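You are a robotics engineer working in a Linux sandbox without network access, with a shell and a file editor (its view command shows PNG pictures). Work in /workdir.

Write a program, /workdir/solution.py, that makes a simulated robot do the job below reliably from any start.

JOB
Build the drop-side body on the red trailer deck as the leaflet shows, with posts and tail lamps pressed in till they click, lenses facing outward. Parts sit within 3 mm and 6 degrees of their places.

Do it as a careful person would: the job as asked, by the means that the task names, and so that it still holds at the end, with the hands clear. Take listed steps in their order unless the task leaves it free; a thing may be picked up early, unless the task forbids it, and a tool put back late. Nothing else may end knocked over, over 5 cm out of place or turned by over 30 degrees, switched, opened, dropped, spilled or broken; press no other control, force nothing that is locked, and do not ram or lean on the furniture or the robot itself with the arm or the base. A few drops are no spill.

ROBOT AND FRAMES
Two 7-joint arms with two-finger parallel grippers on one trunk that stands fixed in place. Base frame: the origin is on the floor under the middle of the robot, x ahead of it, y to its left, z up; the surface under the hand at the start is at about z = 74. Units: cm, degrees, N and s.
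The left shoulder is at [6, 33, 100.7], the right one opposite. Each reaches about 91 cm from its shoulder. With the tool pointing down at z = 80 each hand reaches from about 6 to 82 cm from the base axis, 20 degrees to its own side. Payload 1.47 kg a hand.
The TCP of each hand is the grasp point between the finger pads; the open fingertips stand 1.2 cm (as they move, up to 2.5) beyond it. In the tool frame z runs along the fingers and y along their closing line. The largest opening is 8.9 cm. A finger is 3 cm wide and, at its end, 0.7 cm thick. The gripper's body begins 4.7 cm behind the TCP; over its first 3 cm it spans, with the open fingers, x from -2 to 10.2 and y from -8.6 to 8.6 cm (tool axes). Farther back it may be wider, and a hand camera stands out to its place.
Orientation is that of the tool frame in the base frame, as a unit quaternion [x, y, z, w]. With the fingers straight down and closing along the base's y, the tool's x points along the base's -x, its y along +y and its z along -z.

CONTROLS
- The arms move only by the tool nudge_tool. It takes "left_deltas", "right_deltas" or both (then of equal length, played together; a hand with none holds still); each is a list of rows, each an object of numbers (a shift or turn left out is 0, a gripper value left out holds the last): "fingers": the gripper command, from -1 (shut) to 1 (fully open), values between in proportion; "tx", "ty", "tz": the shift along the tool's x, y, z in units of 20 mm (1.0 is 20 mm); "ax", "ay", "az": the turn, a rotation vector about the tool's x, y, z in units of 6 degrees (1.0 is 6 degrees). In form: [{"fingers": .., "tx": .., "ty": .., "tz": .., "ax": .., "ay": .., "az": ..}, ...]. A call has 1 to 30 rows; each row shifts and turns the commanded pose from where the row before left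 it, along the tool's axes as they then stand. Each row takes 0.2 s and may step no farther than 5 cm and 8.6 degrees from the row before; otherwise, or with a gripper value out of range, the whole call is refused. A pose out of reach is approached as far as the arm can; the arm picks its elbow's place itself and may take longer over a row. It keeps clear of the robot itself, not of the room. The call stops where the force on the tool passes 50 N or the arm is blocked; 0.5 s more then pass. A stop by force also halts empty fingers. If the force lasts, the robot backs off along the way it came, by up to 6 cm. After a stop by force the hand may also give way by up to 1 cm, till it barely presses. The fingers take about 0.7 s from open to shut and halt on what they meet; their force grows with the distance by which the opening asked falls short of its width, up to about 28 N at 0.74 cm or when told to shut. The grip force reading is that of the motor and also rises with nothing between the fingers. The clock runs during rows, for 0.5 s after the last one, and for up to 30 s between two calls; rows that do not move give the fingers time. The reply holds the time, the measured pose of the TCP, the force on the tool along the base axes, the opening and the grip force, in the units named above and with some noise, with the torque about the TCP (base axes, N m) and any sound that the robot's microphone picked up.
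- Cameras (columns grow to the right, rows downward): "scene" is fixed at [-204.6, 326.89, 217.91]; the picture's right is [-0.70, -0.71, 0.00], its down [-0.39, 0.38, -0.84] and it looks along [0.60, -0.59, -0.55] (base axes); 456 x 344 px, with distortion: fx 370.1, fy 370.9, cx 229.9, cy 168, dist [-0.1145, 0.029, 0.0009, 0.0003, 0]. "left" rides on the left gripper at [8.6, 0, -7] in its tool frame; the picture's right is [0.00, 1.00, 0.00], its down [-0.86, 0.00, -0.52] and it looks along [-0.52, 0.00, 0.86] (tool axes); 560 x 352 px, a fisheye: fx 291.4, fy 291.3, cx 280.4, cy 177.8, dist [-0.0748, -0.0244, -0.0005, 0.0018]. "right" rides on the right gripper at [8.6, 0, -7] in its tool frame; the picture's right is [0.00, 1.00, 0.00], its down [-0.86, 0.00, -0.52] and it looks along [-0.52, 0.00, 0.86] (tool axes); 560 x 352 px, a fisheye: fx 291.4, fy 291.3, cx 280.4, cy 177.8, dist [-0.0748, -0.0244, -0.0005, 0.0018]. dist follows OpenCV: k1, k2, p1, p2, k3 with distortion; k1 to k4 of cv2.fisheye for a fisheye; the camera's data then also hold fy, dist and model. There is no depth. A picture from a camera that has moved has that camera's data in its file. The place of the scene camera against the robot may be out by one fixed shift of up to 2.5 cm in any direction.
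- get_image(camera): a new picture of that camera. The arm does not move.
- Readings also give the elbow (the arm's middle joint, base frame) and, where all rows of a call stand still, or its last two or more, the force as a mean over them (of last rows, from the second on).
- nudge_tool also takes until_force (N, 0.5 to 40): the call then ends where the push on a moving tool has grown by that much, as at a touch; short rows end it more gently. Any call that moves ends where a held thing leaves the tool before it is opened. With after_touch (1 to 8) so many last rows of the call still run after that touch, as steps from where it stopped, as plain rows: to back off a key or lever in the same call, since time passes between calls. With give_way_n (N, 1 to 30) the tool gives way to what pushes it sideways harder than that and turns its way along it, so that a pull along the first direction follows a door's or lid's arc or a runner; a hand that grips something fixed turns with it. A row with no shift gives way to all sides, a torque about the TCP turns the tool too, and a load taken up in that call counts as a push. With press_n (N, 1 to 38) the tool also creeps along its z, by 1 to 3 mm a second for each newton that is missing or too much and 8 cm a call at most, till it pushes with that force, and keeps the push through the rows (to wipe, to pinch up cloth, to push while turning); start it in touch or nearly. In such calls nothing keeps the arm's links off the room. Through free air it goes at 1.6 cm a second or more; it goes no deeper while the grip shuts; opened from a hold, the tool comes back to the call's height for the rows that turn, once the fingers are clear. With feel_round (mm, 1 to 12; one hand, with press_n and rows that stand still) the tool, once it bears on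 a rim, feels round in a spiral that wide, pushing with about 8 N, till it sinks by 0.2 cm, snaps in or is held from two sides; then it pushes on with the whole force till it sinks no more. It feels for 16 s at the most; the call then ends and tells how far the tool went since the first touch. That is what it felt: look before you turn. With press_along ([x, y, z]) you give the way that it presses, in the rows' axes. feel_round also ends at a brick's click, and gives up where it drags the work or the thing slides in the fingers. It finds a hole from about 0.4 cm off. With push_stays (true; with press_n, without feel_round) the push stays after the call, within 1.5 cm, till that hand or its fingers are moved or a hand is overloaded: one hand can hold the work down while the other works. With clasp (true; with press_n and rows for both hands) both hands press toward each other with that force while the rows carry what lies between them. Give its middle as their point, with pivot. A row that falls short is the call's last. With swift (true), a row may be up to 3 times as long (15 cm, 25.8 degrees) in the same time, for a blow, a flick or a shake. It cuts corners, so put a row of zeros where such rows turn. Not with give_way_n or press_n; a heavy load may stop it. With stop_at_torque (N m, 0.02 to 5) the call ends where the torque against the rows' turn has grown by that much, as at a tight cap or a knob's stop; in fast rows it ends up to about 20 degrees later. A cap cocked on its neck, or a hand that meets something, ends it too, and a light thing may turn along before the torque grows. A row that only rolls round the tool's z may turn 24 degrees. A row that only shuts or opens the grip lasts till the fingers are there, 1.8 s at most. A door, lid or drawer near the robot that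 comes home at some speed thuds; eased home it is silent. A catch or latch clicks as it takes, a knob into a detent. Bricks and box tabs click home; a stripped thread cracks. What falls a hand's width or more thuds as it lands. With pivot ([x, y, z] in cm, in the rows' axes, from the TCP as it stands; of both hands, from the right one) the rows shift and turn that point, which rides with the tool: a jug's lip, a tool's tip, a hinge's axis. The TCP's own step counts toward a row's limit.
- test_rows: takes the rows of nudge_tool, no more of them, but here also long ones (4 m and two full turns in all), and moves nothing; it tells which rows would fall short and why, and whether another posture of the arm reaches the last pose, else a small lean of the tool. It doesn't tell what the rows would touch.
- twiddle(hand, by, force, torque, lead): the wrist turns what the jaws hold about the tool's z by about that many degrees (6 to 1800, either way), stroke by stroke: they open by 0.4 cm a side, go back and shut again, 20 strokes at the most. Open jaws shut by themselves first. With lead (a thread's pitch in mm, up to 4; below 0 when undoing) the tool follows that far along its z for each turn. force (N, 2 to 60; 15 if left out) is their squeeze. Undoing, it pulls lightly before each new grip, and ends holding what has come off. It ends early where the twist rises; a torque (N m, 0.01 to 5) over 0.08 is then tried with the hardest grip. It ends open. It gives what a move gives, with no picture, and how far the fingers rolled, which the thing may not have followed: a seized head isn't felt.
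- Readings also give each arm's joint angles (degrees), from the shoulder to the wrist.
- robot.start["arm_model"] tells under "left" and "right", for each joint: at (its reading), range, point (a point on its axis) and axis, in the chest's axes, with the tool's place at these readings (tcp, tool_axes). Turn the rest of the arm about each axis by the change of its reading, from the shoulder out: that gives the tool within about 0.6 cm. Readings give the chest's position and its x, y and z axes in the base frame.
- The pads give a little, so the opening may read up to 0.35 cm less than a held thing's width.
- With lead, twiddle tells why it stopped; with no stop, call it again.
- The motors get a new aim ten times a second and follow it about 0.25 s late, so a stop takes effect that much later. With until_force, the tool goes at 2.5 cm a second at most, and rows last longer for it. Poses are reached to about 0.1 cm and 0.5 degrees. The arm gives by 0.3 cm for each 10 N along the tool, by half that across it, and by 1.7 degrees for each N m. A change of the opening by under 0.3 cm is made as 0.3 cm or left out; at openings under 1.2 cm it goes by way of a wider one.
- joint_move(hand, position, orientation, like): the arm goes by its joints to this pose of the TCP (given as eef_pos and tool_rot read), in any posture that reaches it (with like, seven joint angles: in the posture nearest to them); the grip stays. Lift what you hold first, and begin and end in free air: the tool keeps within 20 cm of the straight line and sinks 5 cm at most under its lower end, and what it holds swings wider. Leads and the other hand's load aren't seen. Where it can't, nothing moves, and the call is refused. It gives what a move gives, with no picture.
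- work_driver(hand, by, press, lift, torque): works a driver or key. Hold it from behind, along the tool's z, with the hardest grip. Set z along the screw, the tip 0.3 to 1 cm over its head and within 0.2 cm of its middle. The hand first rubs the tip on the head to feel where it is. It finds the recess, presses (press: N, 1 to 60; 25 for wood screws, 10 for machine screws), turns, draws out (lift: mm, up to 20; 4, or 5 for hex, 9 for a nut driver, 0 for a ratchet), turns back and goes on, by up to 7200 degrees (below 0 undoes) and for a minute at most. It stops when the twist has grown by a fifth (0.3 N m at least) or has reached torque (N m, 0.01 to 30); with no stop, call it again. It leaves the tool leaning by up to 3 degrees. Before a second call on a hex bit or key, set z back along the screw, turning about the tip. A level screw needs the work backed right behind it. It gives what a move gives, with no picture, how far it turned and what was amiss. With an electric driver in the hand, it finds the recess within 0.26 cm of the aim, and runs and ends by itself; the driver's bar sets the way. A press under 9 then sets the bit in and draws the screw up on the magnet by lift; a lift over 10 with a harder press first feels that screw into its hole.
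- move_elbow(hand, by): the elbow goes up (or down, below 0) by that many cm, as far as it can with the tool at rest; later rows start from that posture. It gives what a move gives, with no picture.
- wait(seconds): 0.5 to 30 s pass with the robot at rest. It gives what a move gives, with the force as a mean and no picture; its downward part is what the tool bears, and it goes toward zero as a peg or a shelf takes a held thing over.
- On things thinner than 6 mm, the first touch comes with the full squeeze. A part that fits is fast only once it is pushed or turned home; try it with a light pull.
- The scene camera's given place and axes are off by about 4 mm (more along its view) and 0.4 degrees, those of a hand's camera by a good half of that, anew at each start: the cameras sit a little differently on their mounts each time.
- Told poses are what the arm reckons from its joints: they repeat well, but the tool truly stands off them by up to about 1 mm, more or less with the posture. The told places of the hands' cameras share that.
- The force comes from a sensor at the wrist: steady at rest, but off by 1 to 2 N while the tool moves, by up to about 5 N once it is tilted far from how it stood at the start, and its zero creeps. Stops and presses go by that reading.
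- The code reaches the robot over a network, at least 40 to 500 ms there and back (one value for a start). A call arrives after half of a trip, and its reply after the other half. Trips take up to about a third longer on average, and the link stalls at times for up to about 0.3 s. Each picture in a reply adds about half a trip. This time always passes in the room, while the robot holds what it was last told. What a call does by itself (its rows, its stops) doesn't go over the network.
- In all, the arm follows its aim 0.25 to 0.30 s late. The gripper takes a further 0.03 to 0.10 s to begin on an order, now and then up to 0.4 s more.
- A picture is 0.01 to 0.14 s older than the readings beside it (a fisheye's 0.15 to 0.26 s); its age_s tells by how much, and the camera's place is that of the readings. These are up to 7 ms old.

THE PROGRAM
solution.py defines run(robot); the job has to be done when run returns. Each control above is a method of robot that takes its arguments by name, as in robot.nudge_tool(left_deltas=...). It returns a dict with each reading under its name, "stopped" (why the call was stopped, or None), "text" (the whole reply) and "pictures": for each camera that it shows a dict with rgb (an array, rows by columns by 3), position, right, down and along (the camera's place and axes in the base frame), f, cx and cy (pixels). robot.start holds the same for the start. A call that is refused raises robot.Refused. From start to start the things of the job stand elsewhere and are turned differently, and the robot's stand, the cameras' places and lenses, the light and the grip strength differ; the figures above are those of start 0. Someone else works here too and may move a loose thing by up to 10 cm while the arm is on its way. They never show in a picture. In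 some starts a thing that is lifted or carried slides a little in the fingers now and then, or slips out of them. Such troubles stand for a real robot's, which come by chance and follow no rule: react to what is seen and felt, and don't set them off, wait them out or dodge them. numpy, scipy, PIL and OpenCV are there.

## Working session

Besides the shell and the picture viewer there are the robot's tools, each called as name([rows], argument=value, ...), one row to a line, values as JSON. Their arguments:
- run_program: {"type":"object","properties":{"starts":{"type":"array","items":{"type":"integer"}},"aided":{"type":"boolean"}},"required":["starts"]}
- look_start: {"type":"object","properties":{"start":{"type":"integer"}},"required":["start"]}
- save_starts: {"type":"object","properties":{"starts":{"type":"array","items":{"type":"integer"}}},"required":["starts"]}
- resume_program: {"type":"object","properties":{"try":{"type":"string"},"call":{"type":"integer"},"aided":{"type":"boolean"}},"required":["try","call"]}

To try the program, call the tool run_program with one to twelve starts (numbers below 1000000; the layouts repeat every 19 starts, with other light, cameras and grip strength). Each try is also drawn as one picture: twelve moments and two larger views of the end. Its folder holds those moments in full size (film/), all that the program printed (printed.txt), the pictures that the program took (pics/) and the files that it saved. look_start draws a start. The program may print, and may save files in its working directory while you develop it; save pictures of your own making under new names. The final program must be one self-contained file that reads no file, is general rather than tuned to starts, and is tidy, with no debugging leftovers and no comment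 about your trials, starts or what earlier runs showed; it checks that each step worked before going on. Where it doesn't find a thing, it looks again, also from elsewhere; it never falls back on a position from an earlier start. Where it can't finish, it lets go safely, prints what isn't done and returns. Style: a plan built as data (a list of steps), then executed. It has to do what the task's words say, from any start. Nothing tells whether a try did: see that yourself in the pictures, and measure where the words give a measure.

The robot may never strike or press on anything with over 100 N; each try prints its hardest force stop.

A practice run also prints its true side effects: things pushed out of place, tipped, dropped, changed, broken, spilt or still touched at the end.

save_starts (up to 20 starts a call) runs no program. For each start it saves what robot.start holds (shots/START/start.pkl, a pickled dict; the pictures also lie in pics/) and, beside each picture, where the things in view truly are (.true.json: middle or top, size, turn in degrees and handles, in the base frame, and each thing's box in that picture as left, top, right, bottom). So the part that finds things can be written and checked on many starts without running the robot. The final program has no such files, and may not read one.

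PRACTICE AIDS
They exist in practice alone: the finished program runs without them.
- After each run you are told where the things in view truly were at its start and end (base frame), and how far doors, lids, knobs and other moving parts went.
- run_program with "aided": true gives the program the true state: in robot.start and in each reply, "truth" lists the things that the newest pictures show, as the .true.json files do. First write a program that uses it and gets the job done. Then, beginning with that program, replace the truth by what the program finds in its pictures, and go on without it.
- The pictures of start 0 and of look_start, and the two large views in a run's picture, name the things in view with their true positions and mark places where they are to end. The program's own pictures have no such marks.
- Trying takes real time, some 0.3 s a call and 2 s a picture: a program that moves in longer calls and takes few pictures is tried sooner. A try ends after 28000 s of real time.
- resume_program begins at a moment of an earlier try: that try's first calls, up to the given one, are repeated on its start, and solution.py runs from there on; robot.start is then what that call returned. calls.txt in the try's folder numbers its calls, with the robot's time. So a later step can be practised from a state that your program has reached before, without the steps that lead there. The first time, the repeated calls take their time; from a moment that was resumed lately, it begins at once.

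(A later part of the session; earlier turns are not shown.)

```bash
cd /workdir; cat src/25_kinds.py src/30_vision.py
```

```text
# ---------------------------------------------------------------- the kinds of things, and how to hold them

FEW_LEANS = (0, -20, 20)
LEANS = (0, -15, 15, -30, 30, -45, 45)
STEEP_LEANS = LEANS + (-60, 60)


@dataclass(eq=False)
class Grip:
    tool: np.ndarray   # the pose of the TCP in the part's frame
    width: float
    cost: float = 0.0
    play: float = 1.6  # how much wider the fingers stand as they come and go
    hold: int = -1     # grips that differ only by a symmetry of the part share this number

    @property
    def opening(self):
        return min(WIDE_OPEN, self.width + self.play)

    def closes_at(self, opening):
        """Whether shut fingers with this reading can have the part between them."""
        return max(self.width - 0.38, 0.2) < opening < self.width + 0.4

    @cached_property
    def body(self):
        return hand_body(self.opening, self.width).at(self.tool)


def pinches(frame, width, depth, leans=LEANS, cost=0.0, play=Grip.play):
    """Grips that close along the y axis of a frame and reach down its z axis, so far past its origin."""
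    grips = []
    for lean in leans:
        tip = turn(y=lean) @ shift(-HALF_FINGER * np.clip(lean / 30, -1, 1))
        lowest = tip[2, 3] - HALF_FINGER * abs(tip[2, 0])
        tool = frame @ shift(z=-depth - lowest) @ tip @ DOWN @ shift(z=-fingertip(width))
        grips += [Grip(tool @ side, width, cost + (lean / 18) ** 2, play) for side in BOTH_SIDES]
    return grips


def even_turns(count):
    return [turn(z=360 * i / count) for i in range(count)]


@dataclass(eq=False)
class Kind:
    name: str
    shape: Shape
    colours: tuple      # the colours that give it away
    rests: tuple = ()   # how it can lie on a flat top: its turn, and the yaw after which that looks the same
    twins: tuple = (np.eye(4),)  # the turns that leave it as it is
    holds: tuple = ()   # its grips, apart from those that its twins add
    entry: float = 0.0  # how far it sinks from the first touch of its socket to its seat
    clicks: bool = False
    load: tuple = ()    # the parts that it holds at first, with their poses
    slack: tuple = (0.45, 5.0)  # how far it may seem to be off its seat, in cm and degrees
    marks: tuple = ()   # the heights of dark lines on its faces that tell its top from its foot

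    @cached_property
    def grips(self):
        grips = {}
        for number, hold in enumerate(self.holds):
            behind_fingers = hold.body.solids.subset(slice(6, None))
            if not behind_fingers.meet(self.shape.body.points, 0.0):
                for tool in (twin @ hold.tool for twin in self.twins):
                    grips.setdefault(tuple(np.round(tool, 2).ravel() + 0.0), replace(hold, tool=tool, hold=number))
        return list(grips.values())

    def twin_near(self, T, other):
        """Of the poses in which the thing looks as it does at T, the one that is turned least from another."""
        return min((T @ twin for twin in self.twins), key=lambda T: angle_between(T, other))

    def lying(self, height):
        """Its poses at rest on a top of this height, over the origin, each with its period of yaw."""
        return [(shift(z=height - carry(T, self.shape.face_points)[:, 2].min())
                 @ pose(-carry(T, self.shape.centre) * (1, 1, 0)) @ T, period) for T, period in self.rests]


def lamp_kind():
    """A lying lamp is taken low by its ends, which leaves their upper half to the other hand."""
    front, back = shift(0.5) @ turn(y=90), shift(-0.5) @ turn(y=-90)
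    holds = (pinches(shift(z=1.6), 3.4, 0.7, (0, -15, 15, -30, 30))
             + pinches(shift(z=-0.87) @ front, 3.4, 0.83, (0,), cost=1)
             + pinches(shift(z=-0.87) @ back, 3.4, 1.03, (0,), cost=1)
             + pinches(shift(z=0.8) @ front, 3.4, 0.83, STEEP_LEANS, play=1.2)
             + pinches(shift(z=0.2) @ front, 3.4, 0.83, (45, 52), cost=4)
             + pinches(shift(z=1.4) @ front, 3.4, 0.83, (-45, -52), cost=4)
             + pinches(shift(z=0.3) @ front @ turn(z=90), 2.64, 0.83, STEEP_LEANS, cost=3, play=1.2)
             + pinches(shift(z=0.8) @ back, 3.4, 1.03)
             + pinches(turn(x=180), 3.4, 0.62, (0, -30, 30), cost=2))
    rests = ((turn(y=-90), 360), (turn(y=90), 360), (turn(x=180), 360))
    return Kind("tail lamp", lamp_shape(), (RED, AMBER, BLACK), rests, holds=holds, entry=1.02, clicks=True)


def toolbox_kind():
    lid, end = shift(z=3.05), shift(0, 2.75, 1.5) @ turn(x=-90)
    holds = (pinches(lid @ turn(z=90), 2.8, 1.7) + pinches(lid, 5.6, 1.7, cost=1)
             + pinches(shift(1.39, 0, -0.45) @ turn(y=90), 5.5, 2.0, (0,), cost=2)
             + pinches(shift(1.39, 0, 1.5) @ turn(y=90), 5.5, 2.0, FEW_LEANS, cost=3)
             + pinches(turn(x=180), 5.5, 1.2, cost=3) + pinches(turn(x=180) @ turn(z=90), 2.7, 1.2, cost=3)
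             + pinches(end @ turn(z=90), 2.8, 1.5, cost=3))
    rests = ((np.eye(4), 180), (turn(y=90), 360), (turn(x=180), 180), (turn(x=90), 360))
    return Kind("toolbox", toolbox_shape(), (GREEN,), rests, BOTH_SIDES, holds, POCKET_DEPTH)


def extinguisher_kind():
    holds = (pinches(shift(z=3.4), 1.35, 1.9, STEEP_LEANS)
             + pinches(shift(0.65, 0, -0.3) @ turn(y=90), 1.35, 1.12, (0, 20), cost=2)
             + pinches(shift(0.65, 0, 1.7) @ turn(y=90), 1.35, 1.12, cost=2))
    rests = ((np.eye(4), 1), (turn(y=90), 360))
    return Kind("fire extinguisher", extinguisher_shape(), (RED,), rests, even_turns(12), holds, POCKET_DEPTH)


def post_kind():
    holds = pinches(shift(z=POST_HEIGHT), 1.6, 2.45) + pinches(turn(x=180), 1.6, 1.5, FEW_LEANS, cost=3)
    for z, leans in ((0.9, (0, 20)), (2.6, LEANS), (4.4, (0, -20))):
        holds += pinches(shift(0.8, 0, z) @ turn(y=90), 1.6, 1.35, leans, cost=2)
    return Kind("post", post_shape(), (RED,), ((turn(y=90), 360),), even_turns(4), holds, 1.3, clicks=True)


def panel_kind(name, colour, marks, height=4.6, thickness=0.6, **looks):
    holds = pinches(shift(7.55, 0, 2.3) @ turn(y=90), thickness, 2.6, cost=4)
    for x, cost in ((0, 0), (2.5, 1), (4.5, 2.5)):
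        holds += pinches(shift(x, 0, height), thickness, 1.9, STEEP_LEANS, cost)
    for x in (0, 4.5):
        holds += pinches(shift(x) @ turn(y=180), thickness, 1.9, cost=4)
    for x in (0, -3.8, 3.8) + ((-2.0, 2.0) if "crest" in looks else (-6.0, 6.0)):
        holds += pinches(shift(x, 0.3, height / 2) @ turn(x=-90), height, 0.47, FEW_LEANS, 3 + abs(x) / 2, play=1.2)
    rests = ((turn(x=90), 360),)
    return Kind(name, panel_shape(colour, **looks), (colour,), rests, BOTH_SIDES, holds, POST_HEIGHT,
                slack=(0.16, 3.0), marks=marks)


def bow_kind():
    holds = pinches(shift(z=CRADLE_HEIGHT), 1.0, 1.1) + pinches(shift(4.0, 0, 6.63), 1.0, 1.1, cost=2)
    for x, z, slope in ((2.6, 6.52, 3), (4.4, 6.3, 8), (6.4, 5.85, 23), (8.0, 3.0, 90)):
        for side in (1, -1):
            station = shift(side * x, 0, z) @ turn(y=side * slope)
            holds += pinches(station @ shift(y=0.5) @ turn(x=-90), 0.55, 0.85, FEW_LEANS, cost=2 + x / 3)
        if slope > 10:
            holds += pinches(station @ shift(z=0.27), 1.0, 1.1, (0, -30, 30), cost=30)
    holds += pinches(shift(3.0, 0, 6.25) @ turn(y=180), 1.0, 1.1, (0, -30, 30), cost=5)
    return Kind("roof bow", bow_shape(), (STEEL,), ((turn(x=90), 360),), BOTH_SIDES, holds, 1.1, slack=(0.3, 2.5))


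def pole_kind():
    holds = [grip for x, cost in ((3.2, 0), (6.0, 1), (12.8, 6), (15.2, 9)) for grip in
             pinches(shift(x), 0.8, 0.9, (0, -20, 20, -40, 40, 60), cost) + pinches(shift(x), 0.8, 0.35, (0,), cost + 4)]
    twins = [side @ turn(x=roll) for side in BOTH_SIDES for roll in range(0, 360, 20)]
    return Kind("ridge pole", pole_shape(), (STEEL,), ((np.eye(4), 180),), twins, holds, 1.1, slack=(0.16, 3.0))


def holder_kind(name, shape, colours, period, load=(), holds=()):
    return Kind(name, shape, colours, ((np.eye(4), period),), holds=holds, load=load)


LAMP, TOOLBOX, EXTINGUISHER = lamp_kind(), toolbox_kind(), extinguisher_kind()
POST, BOW, POLE = post_kind(), bow_kind(), pole_kind()
SIDE_PANEL = panel_kind("side panel", GREY, (1.02, 2.04, 3.06))
TAILGATE = panel_kind("tailgate", YELLOW, (0.75,), stripes=True)
HEADBOARD = panel_kind("headboard", BLUE, (), 6.8, 0.46, crest=True)

DECK = holder_kind("deck", deck_shape(), (RED, GREY), 360)
LEDGES = Shape.of(ledge_pieces(), 0.2)
POST_BLOCK = holder_kind("post block", board_shape(7.05, 4.4, 2.0), (RED,), 180,
                         [(POST, shift(x, y, 2.0)) for x in (-4.7, 0, 4.7) for y in (-2.35, 2.35)])
COMB = holder_kind("panel comb", comb_shape(), (GREY, YELLOW, BLUE), 360,
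                   [(kind, shift(0, 3.3 * (slot - 2.5), 0.8))
                    for slot, kind in enumerate([SIDE_PANEL] * 4 + [TAILGATE, HEADBOARD])],
                   [grip for x in (-5.8, 5.8) for y in (-8.25, -4.95, 8.25)
                    for grip in pinches(shift(x, y, 2.2), 1.5, 0.8, (0, -15, 15), play=0.9)])
BOW_RACK = holder_kind("bow rack", board_shape(9.15, 5.4, 1.0), (STEEL,), 180, [(BOW, shift(0, y, 1.0)) for y in (-4, 0, 4)])
POLE_REST = holder_kind("pole rest", pole_rest_shape(), (STEEL, BROWN), 180, [(POLE, shift(z=3.4))])
LAMP_BLOCK = holder_kind("lamp block", lamp_block_shape(), (BROWN,), 180)
LEAFLET = holder_kind("leaflet", leaflet_shape(), (WHITE,), 360)


@dataclass
class Step:
    """Parts of one kind that go to these seats on the deck, in any order."""
    kind: Kind
    seats: list


PLAN = [
    Step(LAMP, [shift(x, y) for x, y in LAMP_SLOTS]),
    Step(EXTINGUISHER, [shift(-19.97, 4.53, -POCKET_DEPTH)]),
    Step(TOOLBOX, [shift(-19.95, -2.4, -POCKET_DEPTH)]),
    Step(POST, [shift(x, y) for x, y in POST_HOLES]),
    Step(SIDE_PANEL, [shift(x, y) for x in (-8, 8) for y in (-8, 8)]),
    Step(TAILGATE, [shift(16) @ turn(z=90)]),
    Step(HEADBOARD, [shift(-16) @ turn(z=90)]),
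    Step(BOW, [shift(x, 0, POST_HEIGHT) @ turn(z=90) for x in (-16, 0, 16)]),
    Step(POLE, [shift(z=POST_HEIGHT + CRADLE_HEIGHT + 0.45)]),
]


# ---------------------------------------------------------------- pictures

# For each colour: its log(R/G) and log(B/G), their spreads, and its least and greatest brightness
# against the table's.
PALETTE = {
    WOOD: (0.19, -0.29, 0.07, 0.10, 0.25, 3.0),
    BROWN: (0.36, -0.38, 0.10, 0.13, 0.15, 3.0),
    RED: (1.25, -0.08, 0.35, 0.17, 0.20, 3.0),
    AMBER: (0.50, -1.50, 0.17, 0.55, 0.55, 3.0),
    YELLOW: (0.22, -1.50, 0.11, 0.55, 0.45, 3.0),
    GREEN: (-0.75, -0.50, 0.30, 0.16, 0.20, 3.0),
    BLUE: (-0.50, 0.58, 0.22, 0.22, 0.20, 3.0),
    GREY: (-0.01, 0.00, 0.06, 0.07, 0.33, 3.0),
    WHITE: (0.02, -0.04, 0.05, 0.07, 0.65, 9.0),
    STEEL: (0.08, -0.07, 0.05, 0.06, 0.45, 9.0),
    BLACK: (0.10, -0.05, 0.25, 0.18, 0.00, 0.40),
}
TABLE_TINT = np.array([1.21, 1.0, 0.75])


def camera_pose(picture):
    axes = np.array([picture["right"], picture["down"], picture["along"]]).T
    return pose(picture["position"], Rotation.from_matrix(axes).as_matrix())


def white_balance(rgb):
    """The gains that give the wooden table, which fills most of the picture, its usual tint."""
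    sample = rgb[5:200, 100:460].reshape(-1, 3) + 1.0
    a, b = np.log(sample[:, 0] / sample[:, 1]), np.log(sample[:, 2] / sample[:, 1])
    wood = (np.abs(a - 0.19) < 0.17) & (np.abs(b + 0.29) < 0.17) & (sample[:, 1] > 50)
    return TABLE_TINT / np.exp([np.median(a[wood]), 0, np.median(b[wood])]) if wood.sum() > 3000 else np.ones(3)


def tint_error(seen, expected):
    """How far a tint is off; being still more vivid than a vivid colour hardly counts."""
    error = seen - expected
    return np.where(error * expected > 0, 0.3 * error, error) if abs(expected) > 0.55 else error


class View:
    """One picture of a hand camera, with the pose of the tool from which it was taken."""

    def __init__(self, hand, picture, tool, mount, balance, opening=8.9):
        self.hand, self.tool, self.mount, self.opening = hand, tool, mount, opening
        self.focal = np.array([picture["f"], picture["fy"]])
        self.centre = np.array([picture["cx"], picture["cy"]])
        self.dist = np.asarray(picture["dist"], float)
        self.image = (picture["rgb"] * balance).astype(np.float32)

    @property
    def camera(self):
        return self.tool @ self.mount

    @cached_property
    def fingers(self):
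        return Solids.of(finger_pieces(self.opening)).at(self.tool)

    @cached_property
    def coarse_rays(self):
        height, width = self.image.shape[:2]
        return self.rays(np.stack(np.meshgrid(np.arange(2, width, 4), np.arange(2, height, 4)), axis=-1))

    def render(self, solids):
        """Maps of the range and the colour that these solids and the hand's own fingers would show."""
        ranges, colours, _ = Solids.join([solids, self.fingers]).cast(self.camera[:3, 3], self.coarse_rays.reshape(-1, 3))
        return [cv2.resize(values.reshape(self.coarse_rays.shape[:2]).astype(np.float32), self.image.shape[1::-1],
                           interpolation=cv2.INTER_NEAREST) for values in (ranges, colours)]

    def shows(self, point):
        ray = point - self.camera[:3, 3]
        return self.pixels(point)[1] and self.fingers.cast(self.camera[:3, 3], unit(ray)[None])[0][0] > np.linalg.norm(ray)

    def _stretch(self, angle):
        return 1 + np.polyval(np.r_[self.dist[::-1], 0], angle * angle)

    def pixels(self, points):
        """Where points of the base frame lie in the picture, and whether they lie well inside it."""
        local = carry(inverse(self.camera), points)
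        radius = np.hypot(local[..., 0], local[..., 1]) + 1e-9
        angle = np.arctan2(radius, local[..., 2])
        pixels = self.centre + self.focal * local[..., :2] * (angle * self._stretch(angle) / radius)[..., None]
        height, width = self.image.shape[:2]
        inside = (angle < 1.03) & (pixels > 4).all(axis=-1) & (pixels < (width - 5, height - 5)).all(axis=-1)
        return pixels, inside

    def rays(self, pixels):
        """The unit directions, in the base frame, in which these pixels look."""
        flat = (pixels - self.centre) / self.focal
        bent = np.linalg.norm(flat, axis=-1) + 1e-9
        angle = bent.copy()
        for _ in range(10):
            angle = bent / self._stretch(angle)
        local = np.concatenate([flat * (np.sin(angle) / bent)[..., None], np.cos(angle)[..., None]], axis=-1)
        return local @ self.camera[:3, :3].T

    @cached_property
    def likeness(self):
        """For each colour, a map of how well each pixel agrees with it, from 0 to 1."""
        smooth = cv2.GaussianBlur(self.image, (0, 0), 0.9)
        logs = np.log(smooth + 6)
        a, b = logs[..., 0] - logs[..., 1], logs[..., 2] - logs[..., 1]
        value = smooth.max(axis=2)
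        wood = (np.abs(a - 0.19) < 0.1) & (np.abs(b + 0.29) < 0.12) & (value > 45)
        level = float(np.median(value[wood])) if wood.sum() > 2000 else 120.0
        grain = (2.0 / (smooth.mean(axis=2) + 6)) ** 2
        maps = np.empty((ANY + 1,) + a.shape, np.float32)
        for colour, (a0, b0, sa, sb, darkest, brightest) in PALETTE.items():
            off = tint_error(a, a0) ** 2 / (sa * sa + grain) + tint_error(b, b0) ** 2 / (sb * sb + grain)
            lit = np.clip((value / level - darkest) / 0.1 + 1, 0, 1)
            lit *= np.clip((brightest - value / level) / 0.15 + 1, 0, 1)
            maps[colour] = lit / (1 + (off / 4) ** 2)
        maps[HOLE] = np.clip((0.75 - value / level) / 0.3, 0, 1)
        maps[STEEL] = maps[[STEEL, GREY, WHITE]].max(axis=0)
        maps[ANY] = 0.6
        return maps

    def agreement(self, colours, pixels):
        height, width = self.image.shape[:2]
        column = np.clip(np.rint(pixels[..., 0]).astype(int), 0, width - 1)
        row = np.clip(np.rint(pixels[..., 1]).astype(int), 0, height - 1)
        return self.likeness[colours, row, column]


@dataclass
class Edges:
    """The points of a model's edges that a view should show, with the colours on their two sides."""
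    points: np.ndarray
    ways: np.ndarray
    before: np.ndarray
    after: np.ndarray
    weights: np.ndarray


def expected_edges(view, shape, T, others):
    """The edges of a shape at pose T that the view shows clear of other edges."""
    eye, focal = view.camera[:3, 3], view.focal[0]
    points, ways = carry(T, shape.edge_points), shape.edge_ways @ T[:3, :3].T
    on_axis = shape.edge_radii > 0
    middles, axes, radii = points[on_axis], ways[on_axis], shape.edge_radii[on_axis, None]
    aside = np.cross(middles - eye, axes)
    sine = np.minimum(radii / np.linalg.norm(aside, axis=1, keepdims=True), 1)
    middles, aside = middles + radii * sine * np.cross(unit(aside), axes), unit(aside) * radii * np.sqrt(1 - sine ** 2)
    order = np.r_[np.nonzero(~on_axis)[0], np.tile(np.nonzero(on_axis)[0], 2)]
    points, ways = np.vstack([points[~on_axis], middles + aside, middles - aside]), ways[order]
    steps, sharp = shape.edge_steps[order], shape.edge_radii[order] == 0
    ranges = np.linalg.norm(points - eye, axis=1)
    rays = (points - eye) / ranges[:, None]
    across = np.cross(rays, ways)
    length = focal * steps * np.linalg.norm(across, axis=1) / ranges
    stride = np.maximum(1, (3.0 / (length + 1e-6)).astype(int))
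    keep = view.pixels(points)[1] & (np.arange(len(points)) // 4 % stride == 0) & (stride < 12)
    scene = Solids.join([shape.solids.at(T), others])
    keep[keep] = scene.cast(eye, rays[keep])[0] > ranges[keep] - 0.08
    points, ways, rays, across = points[keep], ways[keep], rays[keep], unit(across[keep])
    sides = [scene.cast(eye, unit(rays + offset / focal * across))[1:] for offset in (-2.6, -0.4, 0.4, 2.6)]
    (c0, n0), (c1, n1), (c2, n2), (c3, n3) = sides
    flat = ((n0 * n1).sum(axis=1) > 0.9) & ((n2 * n3).sum(axis=1) > 0.9)
    crease = sharp[keep] & (c1 == c2) & ((n1 * n2).sum(axis=1) < 0.5) & flat & ~np.isin(c1, (BLACK, HOLE, STEEL, ANY))
    alike = np.isin(c1, (BLACK, HOLE)) & np.isin(c2, (BLACK, HOLE))
    good = (c0 == c1) & (c2 == c3) & ((c1 != c2) | crease) & ~alike
    weights = np.minimum(length * stride, 5.0)[keep] / 5.0 * np.where(crease, 0.4, 1.0)
    back = inverse(T)
    return Edges(carry(back, points[good]), ways[good] @ T[:3, :3], c1[good], c2[good], weights[good])


def match_edges(view, edges, T, reach):
    """Looks across each expected edge for the real one, up to reach pixels off.

    Returns the rays to the edges found, and how much each is to be trusted (0 to 1).
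    """
    points, ways = carry(T, edges.points), edges.ways @ T[:3, :3].T
    pixels = view.pixels(points)[0]
    along = unit(view.pixels(points + 0.01 * ways)[0] - pixels)
    across = np.c_[-along[:, 1], along[:, 0]]
    steps = np.arange(-2 * int(reach) - 6, 2 * int(reach) + 7) / 2
    line = (pixels[:, None] + steps[None, :, None] * across[:, None]).astype(np.float32)
    profile = sum(cv2.remap(view.image, line + (offset * along[:, None]).astype(np.float32), None,
                            cv2.INTER_LINEAR, borderMode=cv2.BORDER_REPLICATE) for offset in (-1.5, 0, 1.5)) / 3
    jump = (profile[:, 8:-4] + profile[:, 9:-3] - profile[:, 4:-8] - profile[:, 3:-9]) / 2
    level = (profile[:, 8:-4] + profile[:, 4:-8]).mean(axis=2) / 2 + 25
    shade = jump.mean(axis=2, keepdims=True)
    strength = np.sqrt(shade[..., 0] ** 2 + ((jump - shade) ** 2).sum(axis=2)) / level
    fits = ((0.15 + view.agreement(edges.before[:, None], line[:, 1:-11]))
            * (0.15 + view.agreement(edges.after[:, None], line[:, 11:-1]))) / 1.3
    peak = np.zeros(strength.shape, bool)
    peak[:, 1:-1] = (strength[:, 1:-1] >= strength[:, :-2]) & (strength[:, 1:-1] > strength[:, 2:])
    worth = peak * fits * np.clip((strength - 0.05) / 0.2, 0, 1)
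    best = (worth * np.exp(-0.7 * (steps[6:-6] / reach) ** 2)).argmax(axis=1)
    rows = np.arange(len(best))
    window = profile[rows[:, None], best[:, None] + np.arange(1, 12)]
    low, high = window[:, :2].mean(axis=1), window[:, -2:].mean(axis=1)
    share = np.einsum("nkc,nc->nk", window[:, 1:-1] - low[:, None], high - low)
    share /= ((high - low) ** 2).sum(axis=1)[:, None] + 1e-6
    offset = steps[6:-6][best] + np.clip(0.5 * (0.5 - share).sum(axis=1), -1, 1)
    return view.rays(pixels + offset[:, None] * across), np.sqrt(worth[rows, best])


def edge_errors(view, edges, T, rays):
    """The misfit of each edge in pixels, and its gradient for a shift of the edge's point."""
    points = carry(T, edges.points)
    offsets = points - view.camera[:3, 3]
    slope = unit(np.cross(rays, edges.ways @ T[:3, :3].T)) * view.focal[0]
    slope /= np.linalg.norm(offsets, axis=1)[:, None]
    return (slope * offsets).sum(axis=1), slope, points


def twist_slopes(frame, slope, points):
    """The gradient of the misfits for a twist of the points in the given frame."""
    slope, arm = slope @ frame[:3, :3], carry(inverse(frame), points)
    return np.c_[slope, np.radians(np.cross(arm, slope))]


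@dataclass
class Fit:
    T: np.ndarray
    support: float      # the share of the expected edges that were found in place
    amount: float       # how much edge was expected
    spread: np.ndarray  # the uncertainty left in each of the six freedoms
    merit: float = 0.0

    def good(self, support=0.45, amount=6.0):
        return self.support >= support and self.amount >= amount


def fit_shape(shape, guess, freedom, sights, reaches=(6, 3, 2), pivot=None):
    """Refines the pose of a shape from its edges.

    sights lists (view, other solids).  freedom gives the spread of the guess along and about the
    axes of pivot, a frame that rides with the shape.
    """
    pivot = np.eye(4) if pivot is None else pivot
    freedom, state = np.maximum(np.asarray(freedom, float), 1e-4), np.zeros(6)
    T, normal, found, amount = guess, np.diag(freedom ** -2), 0.0, 0.0
    for reach in reaches:
        matched = []
        for view, others in sights:
            edges = expected_edges(view, shape, T, others)
            if len(edges.points):
                matched.append((view, edges) + match_edges(view, edges, T, reach))
        for scale in (0.5 * reach, 0.35 * reach, 0.25 * reach):
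            normal, pull, found, amount = np.diag(freedom ** -2), -state / freedom ** 2, 0.0, 0.0
            for view, edges, rays, trust in matched:
                error, slope, points = edge_errors(view, edges, T, rays)
                slopes = twist_slopes(T @ pivot, slope, points)
                weight = edges.weights * trust / (1 + (error / scale) ** 2) ** 2
                normal += slopes.T @ (slopes * weight[:, None])
                pull -= slopes.T @ (weight * error)
                found += float(edges.weights @ (np.minimum(1.5 * trust, 1) * (np.abs(error) < 1.2)))
                amount += float(edges.weights.sum())
            state = state + np.linalg.solve(normal, pull)
            T = guess @ pivot @ twist(state) @ inverse(pivot)
    return Fit(T, found / max(amount, 1e-6), amount, np.sqrt(np.diag(np.linalg.inv(normal))))
```

```bash
cd /workdir; cat src/40_arms.py src/50_bench.py src/62_travel.py
```

```text
# ---------------------------------------------------------------- the arms

WRIST = 24.7  # how far the wrist's middle lies behind the TCP


class Trouble(Exception):
    """A move did not go as planned; planning anew may help."""


class Impasse(Exception):
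    """The job cannot be finished."""


class Kinematics:
    """The joints of one arm.  Every method works on many postures at once."""

    def __init__(self, start, hand):
        model = start["arm_model"][hand]
        chest = pose(start["chest position"], np.array(start["chest axes"]).T)
        self.rest, self.limits = np.array(model["at"]), np.array(model["range"])
        self.points, self.axes = carry(chest, model["point"]), unit(np.array(model["axis"]) @ chest[:3, :3].T)
        self.tool = chest @ pose(model["tcp"], Rotation.from_matrix(np.array(model["tool_axes"]).T).as_matrix())
        self.shoulder = self.points[0]

    def forward(self, joints):
        """The tool's poses, and the points and axes of the joints."""
        count = len(joints)
        R, t = np.tile(np.eye(3), (count, 1, 1)), np.zeros((count, 3))
        points, axes = np.empty((count, 7, 3)), np.empty((count, 7, 3))
        for i, angle in enumerate(np.radians(joints - self.rest).T):
            points[:, i], axes[:, i] = R @ self.points[i] + t, R @ self.axes[i]
            K = np.cross(np.eye(3), self.axes[i])
            R = R @ (np.eye(3) + np.sin(angle)[:, None, None] * K + (1 - np.cos(angle))[:, None, None] * (K @ K))
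            t = points[:, i] - R @ self.points[i]
        tools = np.tile(np.eye(4), (count, 1, 1))
        tools[:, :3, :3], tools[:, :3, 3] = R @ self.tool[:3, :3], R @ self.tool[:3, 3] + t
        return tools, points, axes

    def slack(self, tools):
        """How much farther the arm could stretch at these poses."""
        way = tools[..., :3, 2]
        wrist = tools[..., :3, 3] - WRIST * way - self.shoulder
        along = (wrist * way).sum(axis=-1)
        across = np.sqrt(np.maximum((wrist * wrist).sum(axis=-1) - along ** 2, 0))
        return 64.8 - np.hypot(along, across - 7.6)

    def solve(self, tools):
        """Elbow-up postures for these poses, and the strain of each: infinite where there is none."""
        tools = np.asarray(tools).reshape(-1, 4, 4)
        joints, strain = np.zeros((len(tools), 7)), np.full(len(tools), np.inf)
        slack = self.slack(tools)
        some = slack > 0.5
        goal, free = tools[some], [0, 1, 3, 4, 5, 6]
        wrist = goal[:, :3, 3] - WRIST * goal[:, :3, 2] - self.shoulder
        q = np.tile([0.0, 15, 0, 90, 0, 70, 0], (len(goal), 1))
        q[:, 0] = np.degrees(np.arctan2(wrist[:, 1], wrist[:, 0])) * self.axes[0, 2]
        now, _, axes = self.forward(q)
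        between_x = np.swapaxes(now[:, :3, :3], 1, 2) @ goal[:, :3, :3]
        roll = np.arctan2(between_x[:, 1, 0] - between_x[:, 0, 1], between_x[:, 0, 0] + between_x[:, 1, 1])
        q[:, 6] = np.degrees(roll) * np.sign(self.axes[6] @ self.tool[:3, 2])
        busy = np.ones(len(goal), bool)
        for _ in range(30):
            if not busy.any():
                break
            now, points, axes = self.forward(q[busy])
            twisted = Rotation.from_matrix(goal[busy, :3, :3] @ np.swapaxes(now[:, :3, :3], 1, 2)).as_rotvec()
            error = np.c_[goal[busy, :3, 3] - now[:, :3, 3], 30 * twisted]
            J = np.concatenate([np.cross(axes, now[:, None, :3, 3] - points), 30 * axes], axis=2)[:, free]
            step = np.degrees(np.linalg.solve(J @ np.swapaxes(J, 1, 2) + np.eye(6), J @ error[..., None])[..., 0])
            step *= np.minimum(1, 25 / (np.abs(step).max(axis=1, keepdims=True) + 1e-9))
            q[np.ix_(busy, free)] += step
            q[:, 3] = np.clip(q[:, 3], 24, 175)
            busy[busy] = np.linalg.norm(error, axis=1) > 0.05
        q[:, [0, 4, 6]] = (q[:, [0, 4, 6]] + 180) % 360 - 180
        margin = np.minimum(q - self.limits[:, 0], self.limits[:, 1] - q).min(axis=1)
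        cost = (np.maximum(0, 3 - slack[some]) * 6 + np.maximum(0, 30 - margin) * 0.6
                + np.maximum(0, 35 - q[:, 5]) * 0.6 + np.maximum(0, 12 - q[:, 5]) * 3)
        joints[some], strain[some] = q, np.where(~busy & (margin > 8) & (q[:, 5] > 1), cost, np.inf)
        return joints, strain


class Arm:
    """One arm: its latest readings, the pose that it was last told, its camera and what it holds."""

    def __init__(self, robot, hand):
        self.robot, self.hand = robot, hand
        self.kinematics = Kinematics(robot.start, hand)
        self.side = np.sign(self.kinematics.shoulder[1])
        self.partner = self.load = self.grip = None
        self.clicked = False
        self.read(robot.start)
        self.aim = self.took_at = self.T
        picture = robot.start["pictures"][hand]
        self.told_mount = self.mount = inverse(self.T) @ camera_pose(picture)
        self.balance = white_balance(picture["rgb"])

    def read(self, reply):
        rotation = Rotation.from_quat(reply[self.hand + "_tool_rot"]).as_matrix()
        self.T = pose(reply[self.hand + "_eef_pos"], rotation)
        self.joints = np.array(reply[self.hand + "_joint angles"], float)
        self.opening = float(reply[self.hand + "_width"])
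        self.force = np.array(reply[self.hand + "_wrist_force"], float)

    def _call(self, control, **arguments):
        reply = control(**arguments)
        self.read(reply)
        self.partner.read(reply)
        self.stopped = reply.get("stopped")
        self.clicked |= any(sound in str(reply.get("heard")) for sound in ("snap", "click"))
        for arm in (self, self.partner):
            if arm.load is not None and arm.opening < arm.grip.width and not arm.grip.closes_at(arm.opening):
                part, arm.load, arm.grip, self.aim = arm.load, None, None, self.T
                part.lose()
                raise Trouble("the %s slipped out of the fingers" % part.kind.name)

    @property
    def body(self):
        """The room that the hand and its load need, in the tool's frame."""
        hand = hand_body(round(self.opening, 1))
        return hand if self.load is None else Body.join([hand, self.load.kind.shape.body.at(self.load.local)])

    @property
    def solids(self):
        return Solids.of(finger_pieces(self.opening) + housing_pieces()).at(self.T)

    @property
    def downward(self):
        """The way down in the tool's axes."""
        return [float(x) for x in -self.T[2, :3]]

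    def look(self):
        picture = self.robot.get_image(camera=self.hand)["pictures"][self.hand]
        self.T = camera_pose(picture) @ inverse(self.told_mount)
        return View(self.hand, picture, self.T, self.mount, self.balance, self.opening)

    def _play(self, rows, **options):
        self._call(self.robot.nudge_tool, **{self.hand + "_deltas": rows}, **options)

    def slide(self, *targets, pace=4.0, still=0, **options):
        """Moves the tool in straight lines through the targets, at so many cm a row; False if it was stopped."""
        rows, passed = [], [self.aim]
        for target in targets:
            count = max(1, int(np.ceil(max(distance(self.aim, target) / pace, angle_between(self.aim, target) / 8))))
            way = [between(self.aim, target, i / count) for i in range(count + 1)]
            rows += [dict(zip(("tx", "ty", "tz", "ax", "ay", "az"),
                              map(float, six_of(inverse(a) @ b) / (2, 2, 2, 6, 6, 6)))) for a, b in zip(way, way[1:])]
            self.aim = target
            passed += way[1:]
        rows += [{"tz": 0.0} for _ in range(still)]
        for first in range(0, len(rows), 30):
            self._play(rows[first:first + 30], **options)
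            if self.stopped and "row's line" in self.stopped and targets:
                line = [between(a, b, share) for a, b in zip(passed, passed[1:]) for share in np.linspace(0, 1, 21)]
                self.aim = min(line, key=lambda T: distance(T, self.T))
            elif self.stopped or "press_n" in options:
                self.aim = self.T
            if self.stopped:
                return False
        if distance(self.aim, self.T) > 0.25 or angle_between(self.aim, self.T) > 1.0:
            self.aim = self.T
        return True

    def set_fingers(self, opening):
        self._play([{"fingers": float(np.clip(2 * opening / WIDE_OPEN - 1, -1, 1))}])
        if self.stopped:
            self.aim = self.T

    def swing(self, target):
        """Goes to a pose by the joints, into an elbow-up posture; False if it did not get there."""
        joints, strain = self.kinematics.solve(target)
        like = {"like": [float(q) for q in joints[0]]} if np.isfinite(strain[0]) else {}
        try:
            self._call(self.robot.joint_move, hand=self.hand, position=[float(x) for x in target[:3, 3]],
                       orientation=[float(x) for x in Rotation.from_matrix(target[:3, :3]).as_quat()], **like)
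        except self.robot.Refused:
            return False
        arrived = not self.stopped and distance(self.T, target) < 1.0
        self.aim = target if arrived else self.T
        return arrived


# ---------------------------------------------------------------- what is where

@dataclass(eq=False)
class Thing:
    """A thing on the bench.  It rides with its parent, if it has one: a holder, the deck or an arm."""
    kind: Kind
    local: np.ndarray
    parent: object = None
    seat: np.ndarray = None  # where it has been fitted
    socket: tuple = None     # the holder and the pose in it that it last left or was about to take
    lost: bool = False
    refits: int = 0          # how often it had to be fitted anew
    clarity: float = 0.5     # the share of its edges that a view has to show to confirm it

    @property
    def T(self):
        return self.local if self.parent is None else self.parent.T @ self.local

    @property
    def centre(self):
        return carry(self.T, self.kind.shape.centre)

    def put(self, T, parent):
        self.local, self.parent, self.lost = (T if parent is None else inverse(parent.T) @ T), parent, False

    def lose(self):
        """Notes that the thing is no longer where it was."""
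        self.put(self.T, None)
        self.seat, self.lost = None, True


class Bench:
    """All that is known of the table and the things on it.  Until seen, its right end and its back count as taken."""

    def __init__(self, arms):
        self.arms, self.things, self.deck = arms, [], None
        wall = min([-53] + [arm.body.at(arm.T).points[:, 1].min() - 2 for arm in arms])
        self.clutter = [block(ANY, (-30, 120), (-90, wall), (70, 200)), block(ANY, (86, 120), (-70, 130), (70, 102))]

    @property
    def comb(self):
        return next(thing for thing in self.things if thing.kind is COMB)

    def add(self, kind, T):
        thing = Thing(kind, T)
        self.things += [thing] + [Thing(part, local, thing) for part, local in kind.load]
        return thing

    def family(self, thing):
        return [thing] + [other for other in self.things if other.parent is thing]

    def shape_of(self, thing):
        """The shape of a thing together with all that it bears."""
        return Shape.group([(member.kind.shape, inverse(thing.T) @ member.T) for member in self.family(thing)])

    def others(self, without):
        return [thing for thing in self.things if thing not in without and not thing.lost]

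    def solids(self, without=()):
        return Solids.join([TABLE] + [thing.kind.shape.solids.at(thing.T) for thing in self.others(without)])

    def scenery(self, without=()):
        """All that the cameras may see: the known things, the clutter and what lies in front of the table."""
        return Solids.join([self.solids(without), Solids.of(self.clutter + [FOREGROUND])])

    def room(self, without=()):
        """All that a hand has to keep clear of, apart from the other hand."""
        fixed = Solids.join([TABLE, Solids.of(self.clutter)])
        tops = fixed.frames[:, :3, 3] + fixed.halves * UP
        return Body.join([Body(fixed, tops)] + [thing.kind.shape.body.at(thing.T) for thing in self.others(without)])

    def top(self):
        """The height of the highest thing of the kit that stands on the table."""
        standing = [thing for thing in self.others([arm.load for arm in self.arms]) if thing.kind is not LEAFLET]
        return max([TABLE_Z + 10] + [carry(thing.T, thing.kind.shape.body.points)[:, 2].max() for thing in standing])

    def floors(self, point):
        """The heights of the flat tops around a point, on which a part that falls there can come to lie."""
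        boards = [thing.kind.shape.solids.subset([0]).at(thing.T) for thing in self.others(()) if not thing.kind.entry]
        return [TABLE_Z] + [board.frames[0, 2, 3] + board.halves[0, 2] for board in boards if board.frames[0, 2, 2] > 0.99
                            and board.gaps(np.array([[point[0], point[1], TABLE_Z]]))[0, 0] < 12]


# ---------------------------------------------------------------- getting about

TRUNK = Shape.of([block(ANY, (-20, 14), 24, (60, 150))], 4.0).body


def straight(A, B):
    count = 1 + int(max(distance(A, B) / 2.5, angle_between(A, B) / 12))
    return [between(A, B, (i + 1) / count) for i in range(count)]


class Pilot:
    """Takes a hand from place to place without touching anything."""

    def __init__(self, bench):
        self.bench = bench

    def room_for(self, arm):
        return Body.join([self.bench.room(without=[arm.load]), hand_body(round(arm.partner.opening, 1)).at(arm.partner.T)])

    @staticmethod
    def aloft(arm, T, height, pull):
        """The pose T, raised till all that the hand bears is at this height, and drawn in to within easy reach."""
        T = moved(T, UP * max(0.0, height - arm.body.at(T).points[:, 2].min()))
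        inward = np.array([44 - T[0, 3], 22 * arm.side - T[1, 3], 0])
        poses = [moved(T, unit(inward) * min(by, np.linalg.norm(inward))) for by in pull + np.arange(0, 40, 2)]
        joints, strain = arm.kinematics.solve(poses)
        best = int(np.argmin(np.maximum(strain, 15)))
        return poses[best], joints[best], np.isfinite(strain[best])

    def ways(self, arm, target):
        """Pairs of poses over the hand and over its target, between which the arm can swing clear of everything."""
        room, body = self.room_for(arm), arm.body
        with_trunk = Body.join([room, TRUNK])
        for pull, rise in sorted(itertools.product((0, 8, 16, 28), (3, 8, 15)), key=sum):
            (first, here, _), (last, there, reached) = (self.aloft(arm, T, self.bench.top() + rise, pull) for T in (arm.aim, target))
            if abs(here - arm.joints).max() > 60:
                here = arm.joints
            swing = arm.kinematics.forward(np.linspace(here, there, 3 + int(abs(there - here).max() / 8)))[0]
            leaving = itertools.dropwhile(lambda T: body.at(T).touches(room), [arm.aim] + straight(arm.aim, first))
            if reached and not (any(body.at(T).touches(with_trunk, 1.5) for T in swing[1:])
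                                or any(body.at(T).touches(room) for T in [*leaving, *straight(target, last)])):
                yield first, last

    def travel(self, arm, target):
        """Brings the hand to the target, which lies in free air."""
        near = distance(arm.aim, target) < 12 and angle_between(arm.aim, target) < 20
        if not near or any(arm.body.at(T).touches(self.room_for(arm)) for T in straight(arm.aim, target)):
            for first, last in self.ways(arm, target):
                if distance(arm.aim, first) > 0.5:
                    arm.slide(first, pace=2.5)
                if arm.swing(last):
                    break
            else:
                raise Trouble("there is no clear way for the %s hand" % arm.hand)
        for _ in range(2):
            before = arm.aim
            there = distance(before, target) < 0.05 and angle_between(before, target) < 0.3
            if not there and not arm.slide(target, until_force=7):
                arm.slide(before, pace=2.0)
                raise Trouble("the %s hand met something on its way" % arm.hand)

    def park(self, arm):
        spot = shift(27, 40 * arm.side, 108) @ turn(z=180) @ DOWN
        if distance(arm.T, spot) > 1:
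            self.travel(arm, spot)
```

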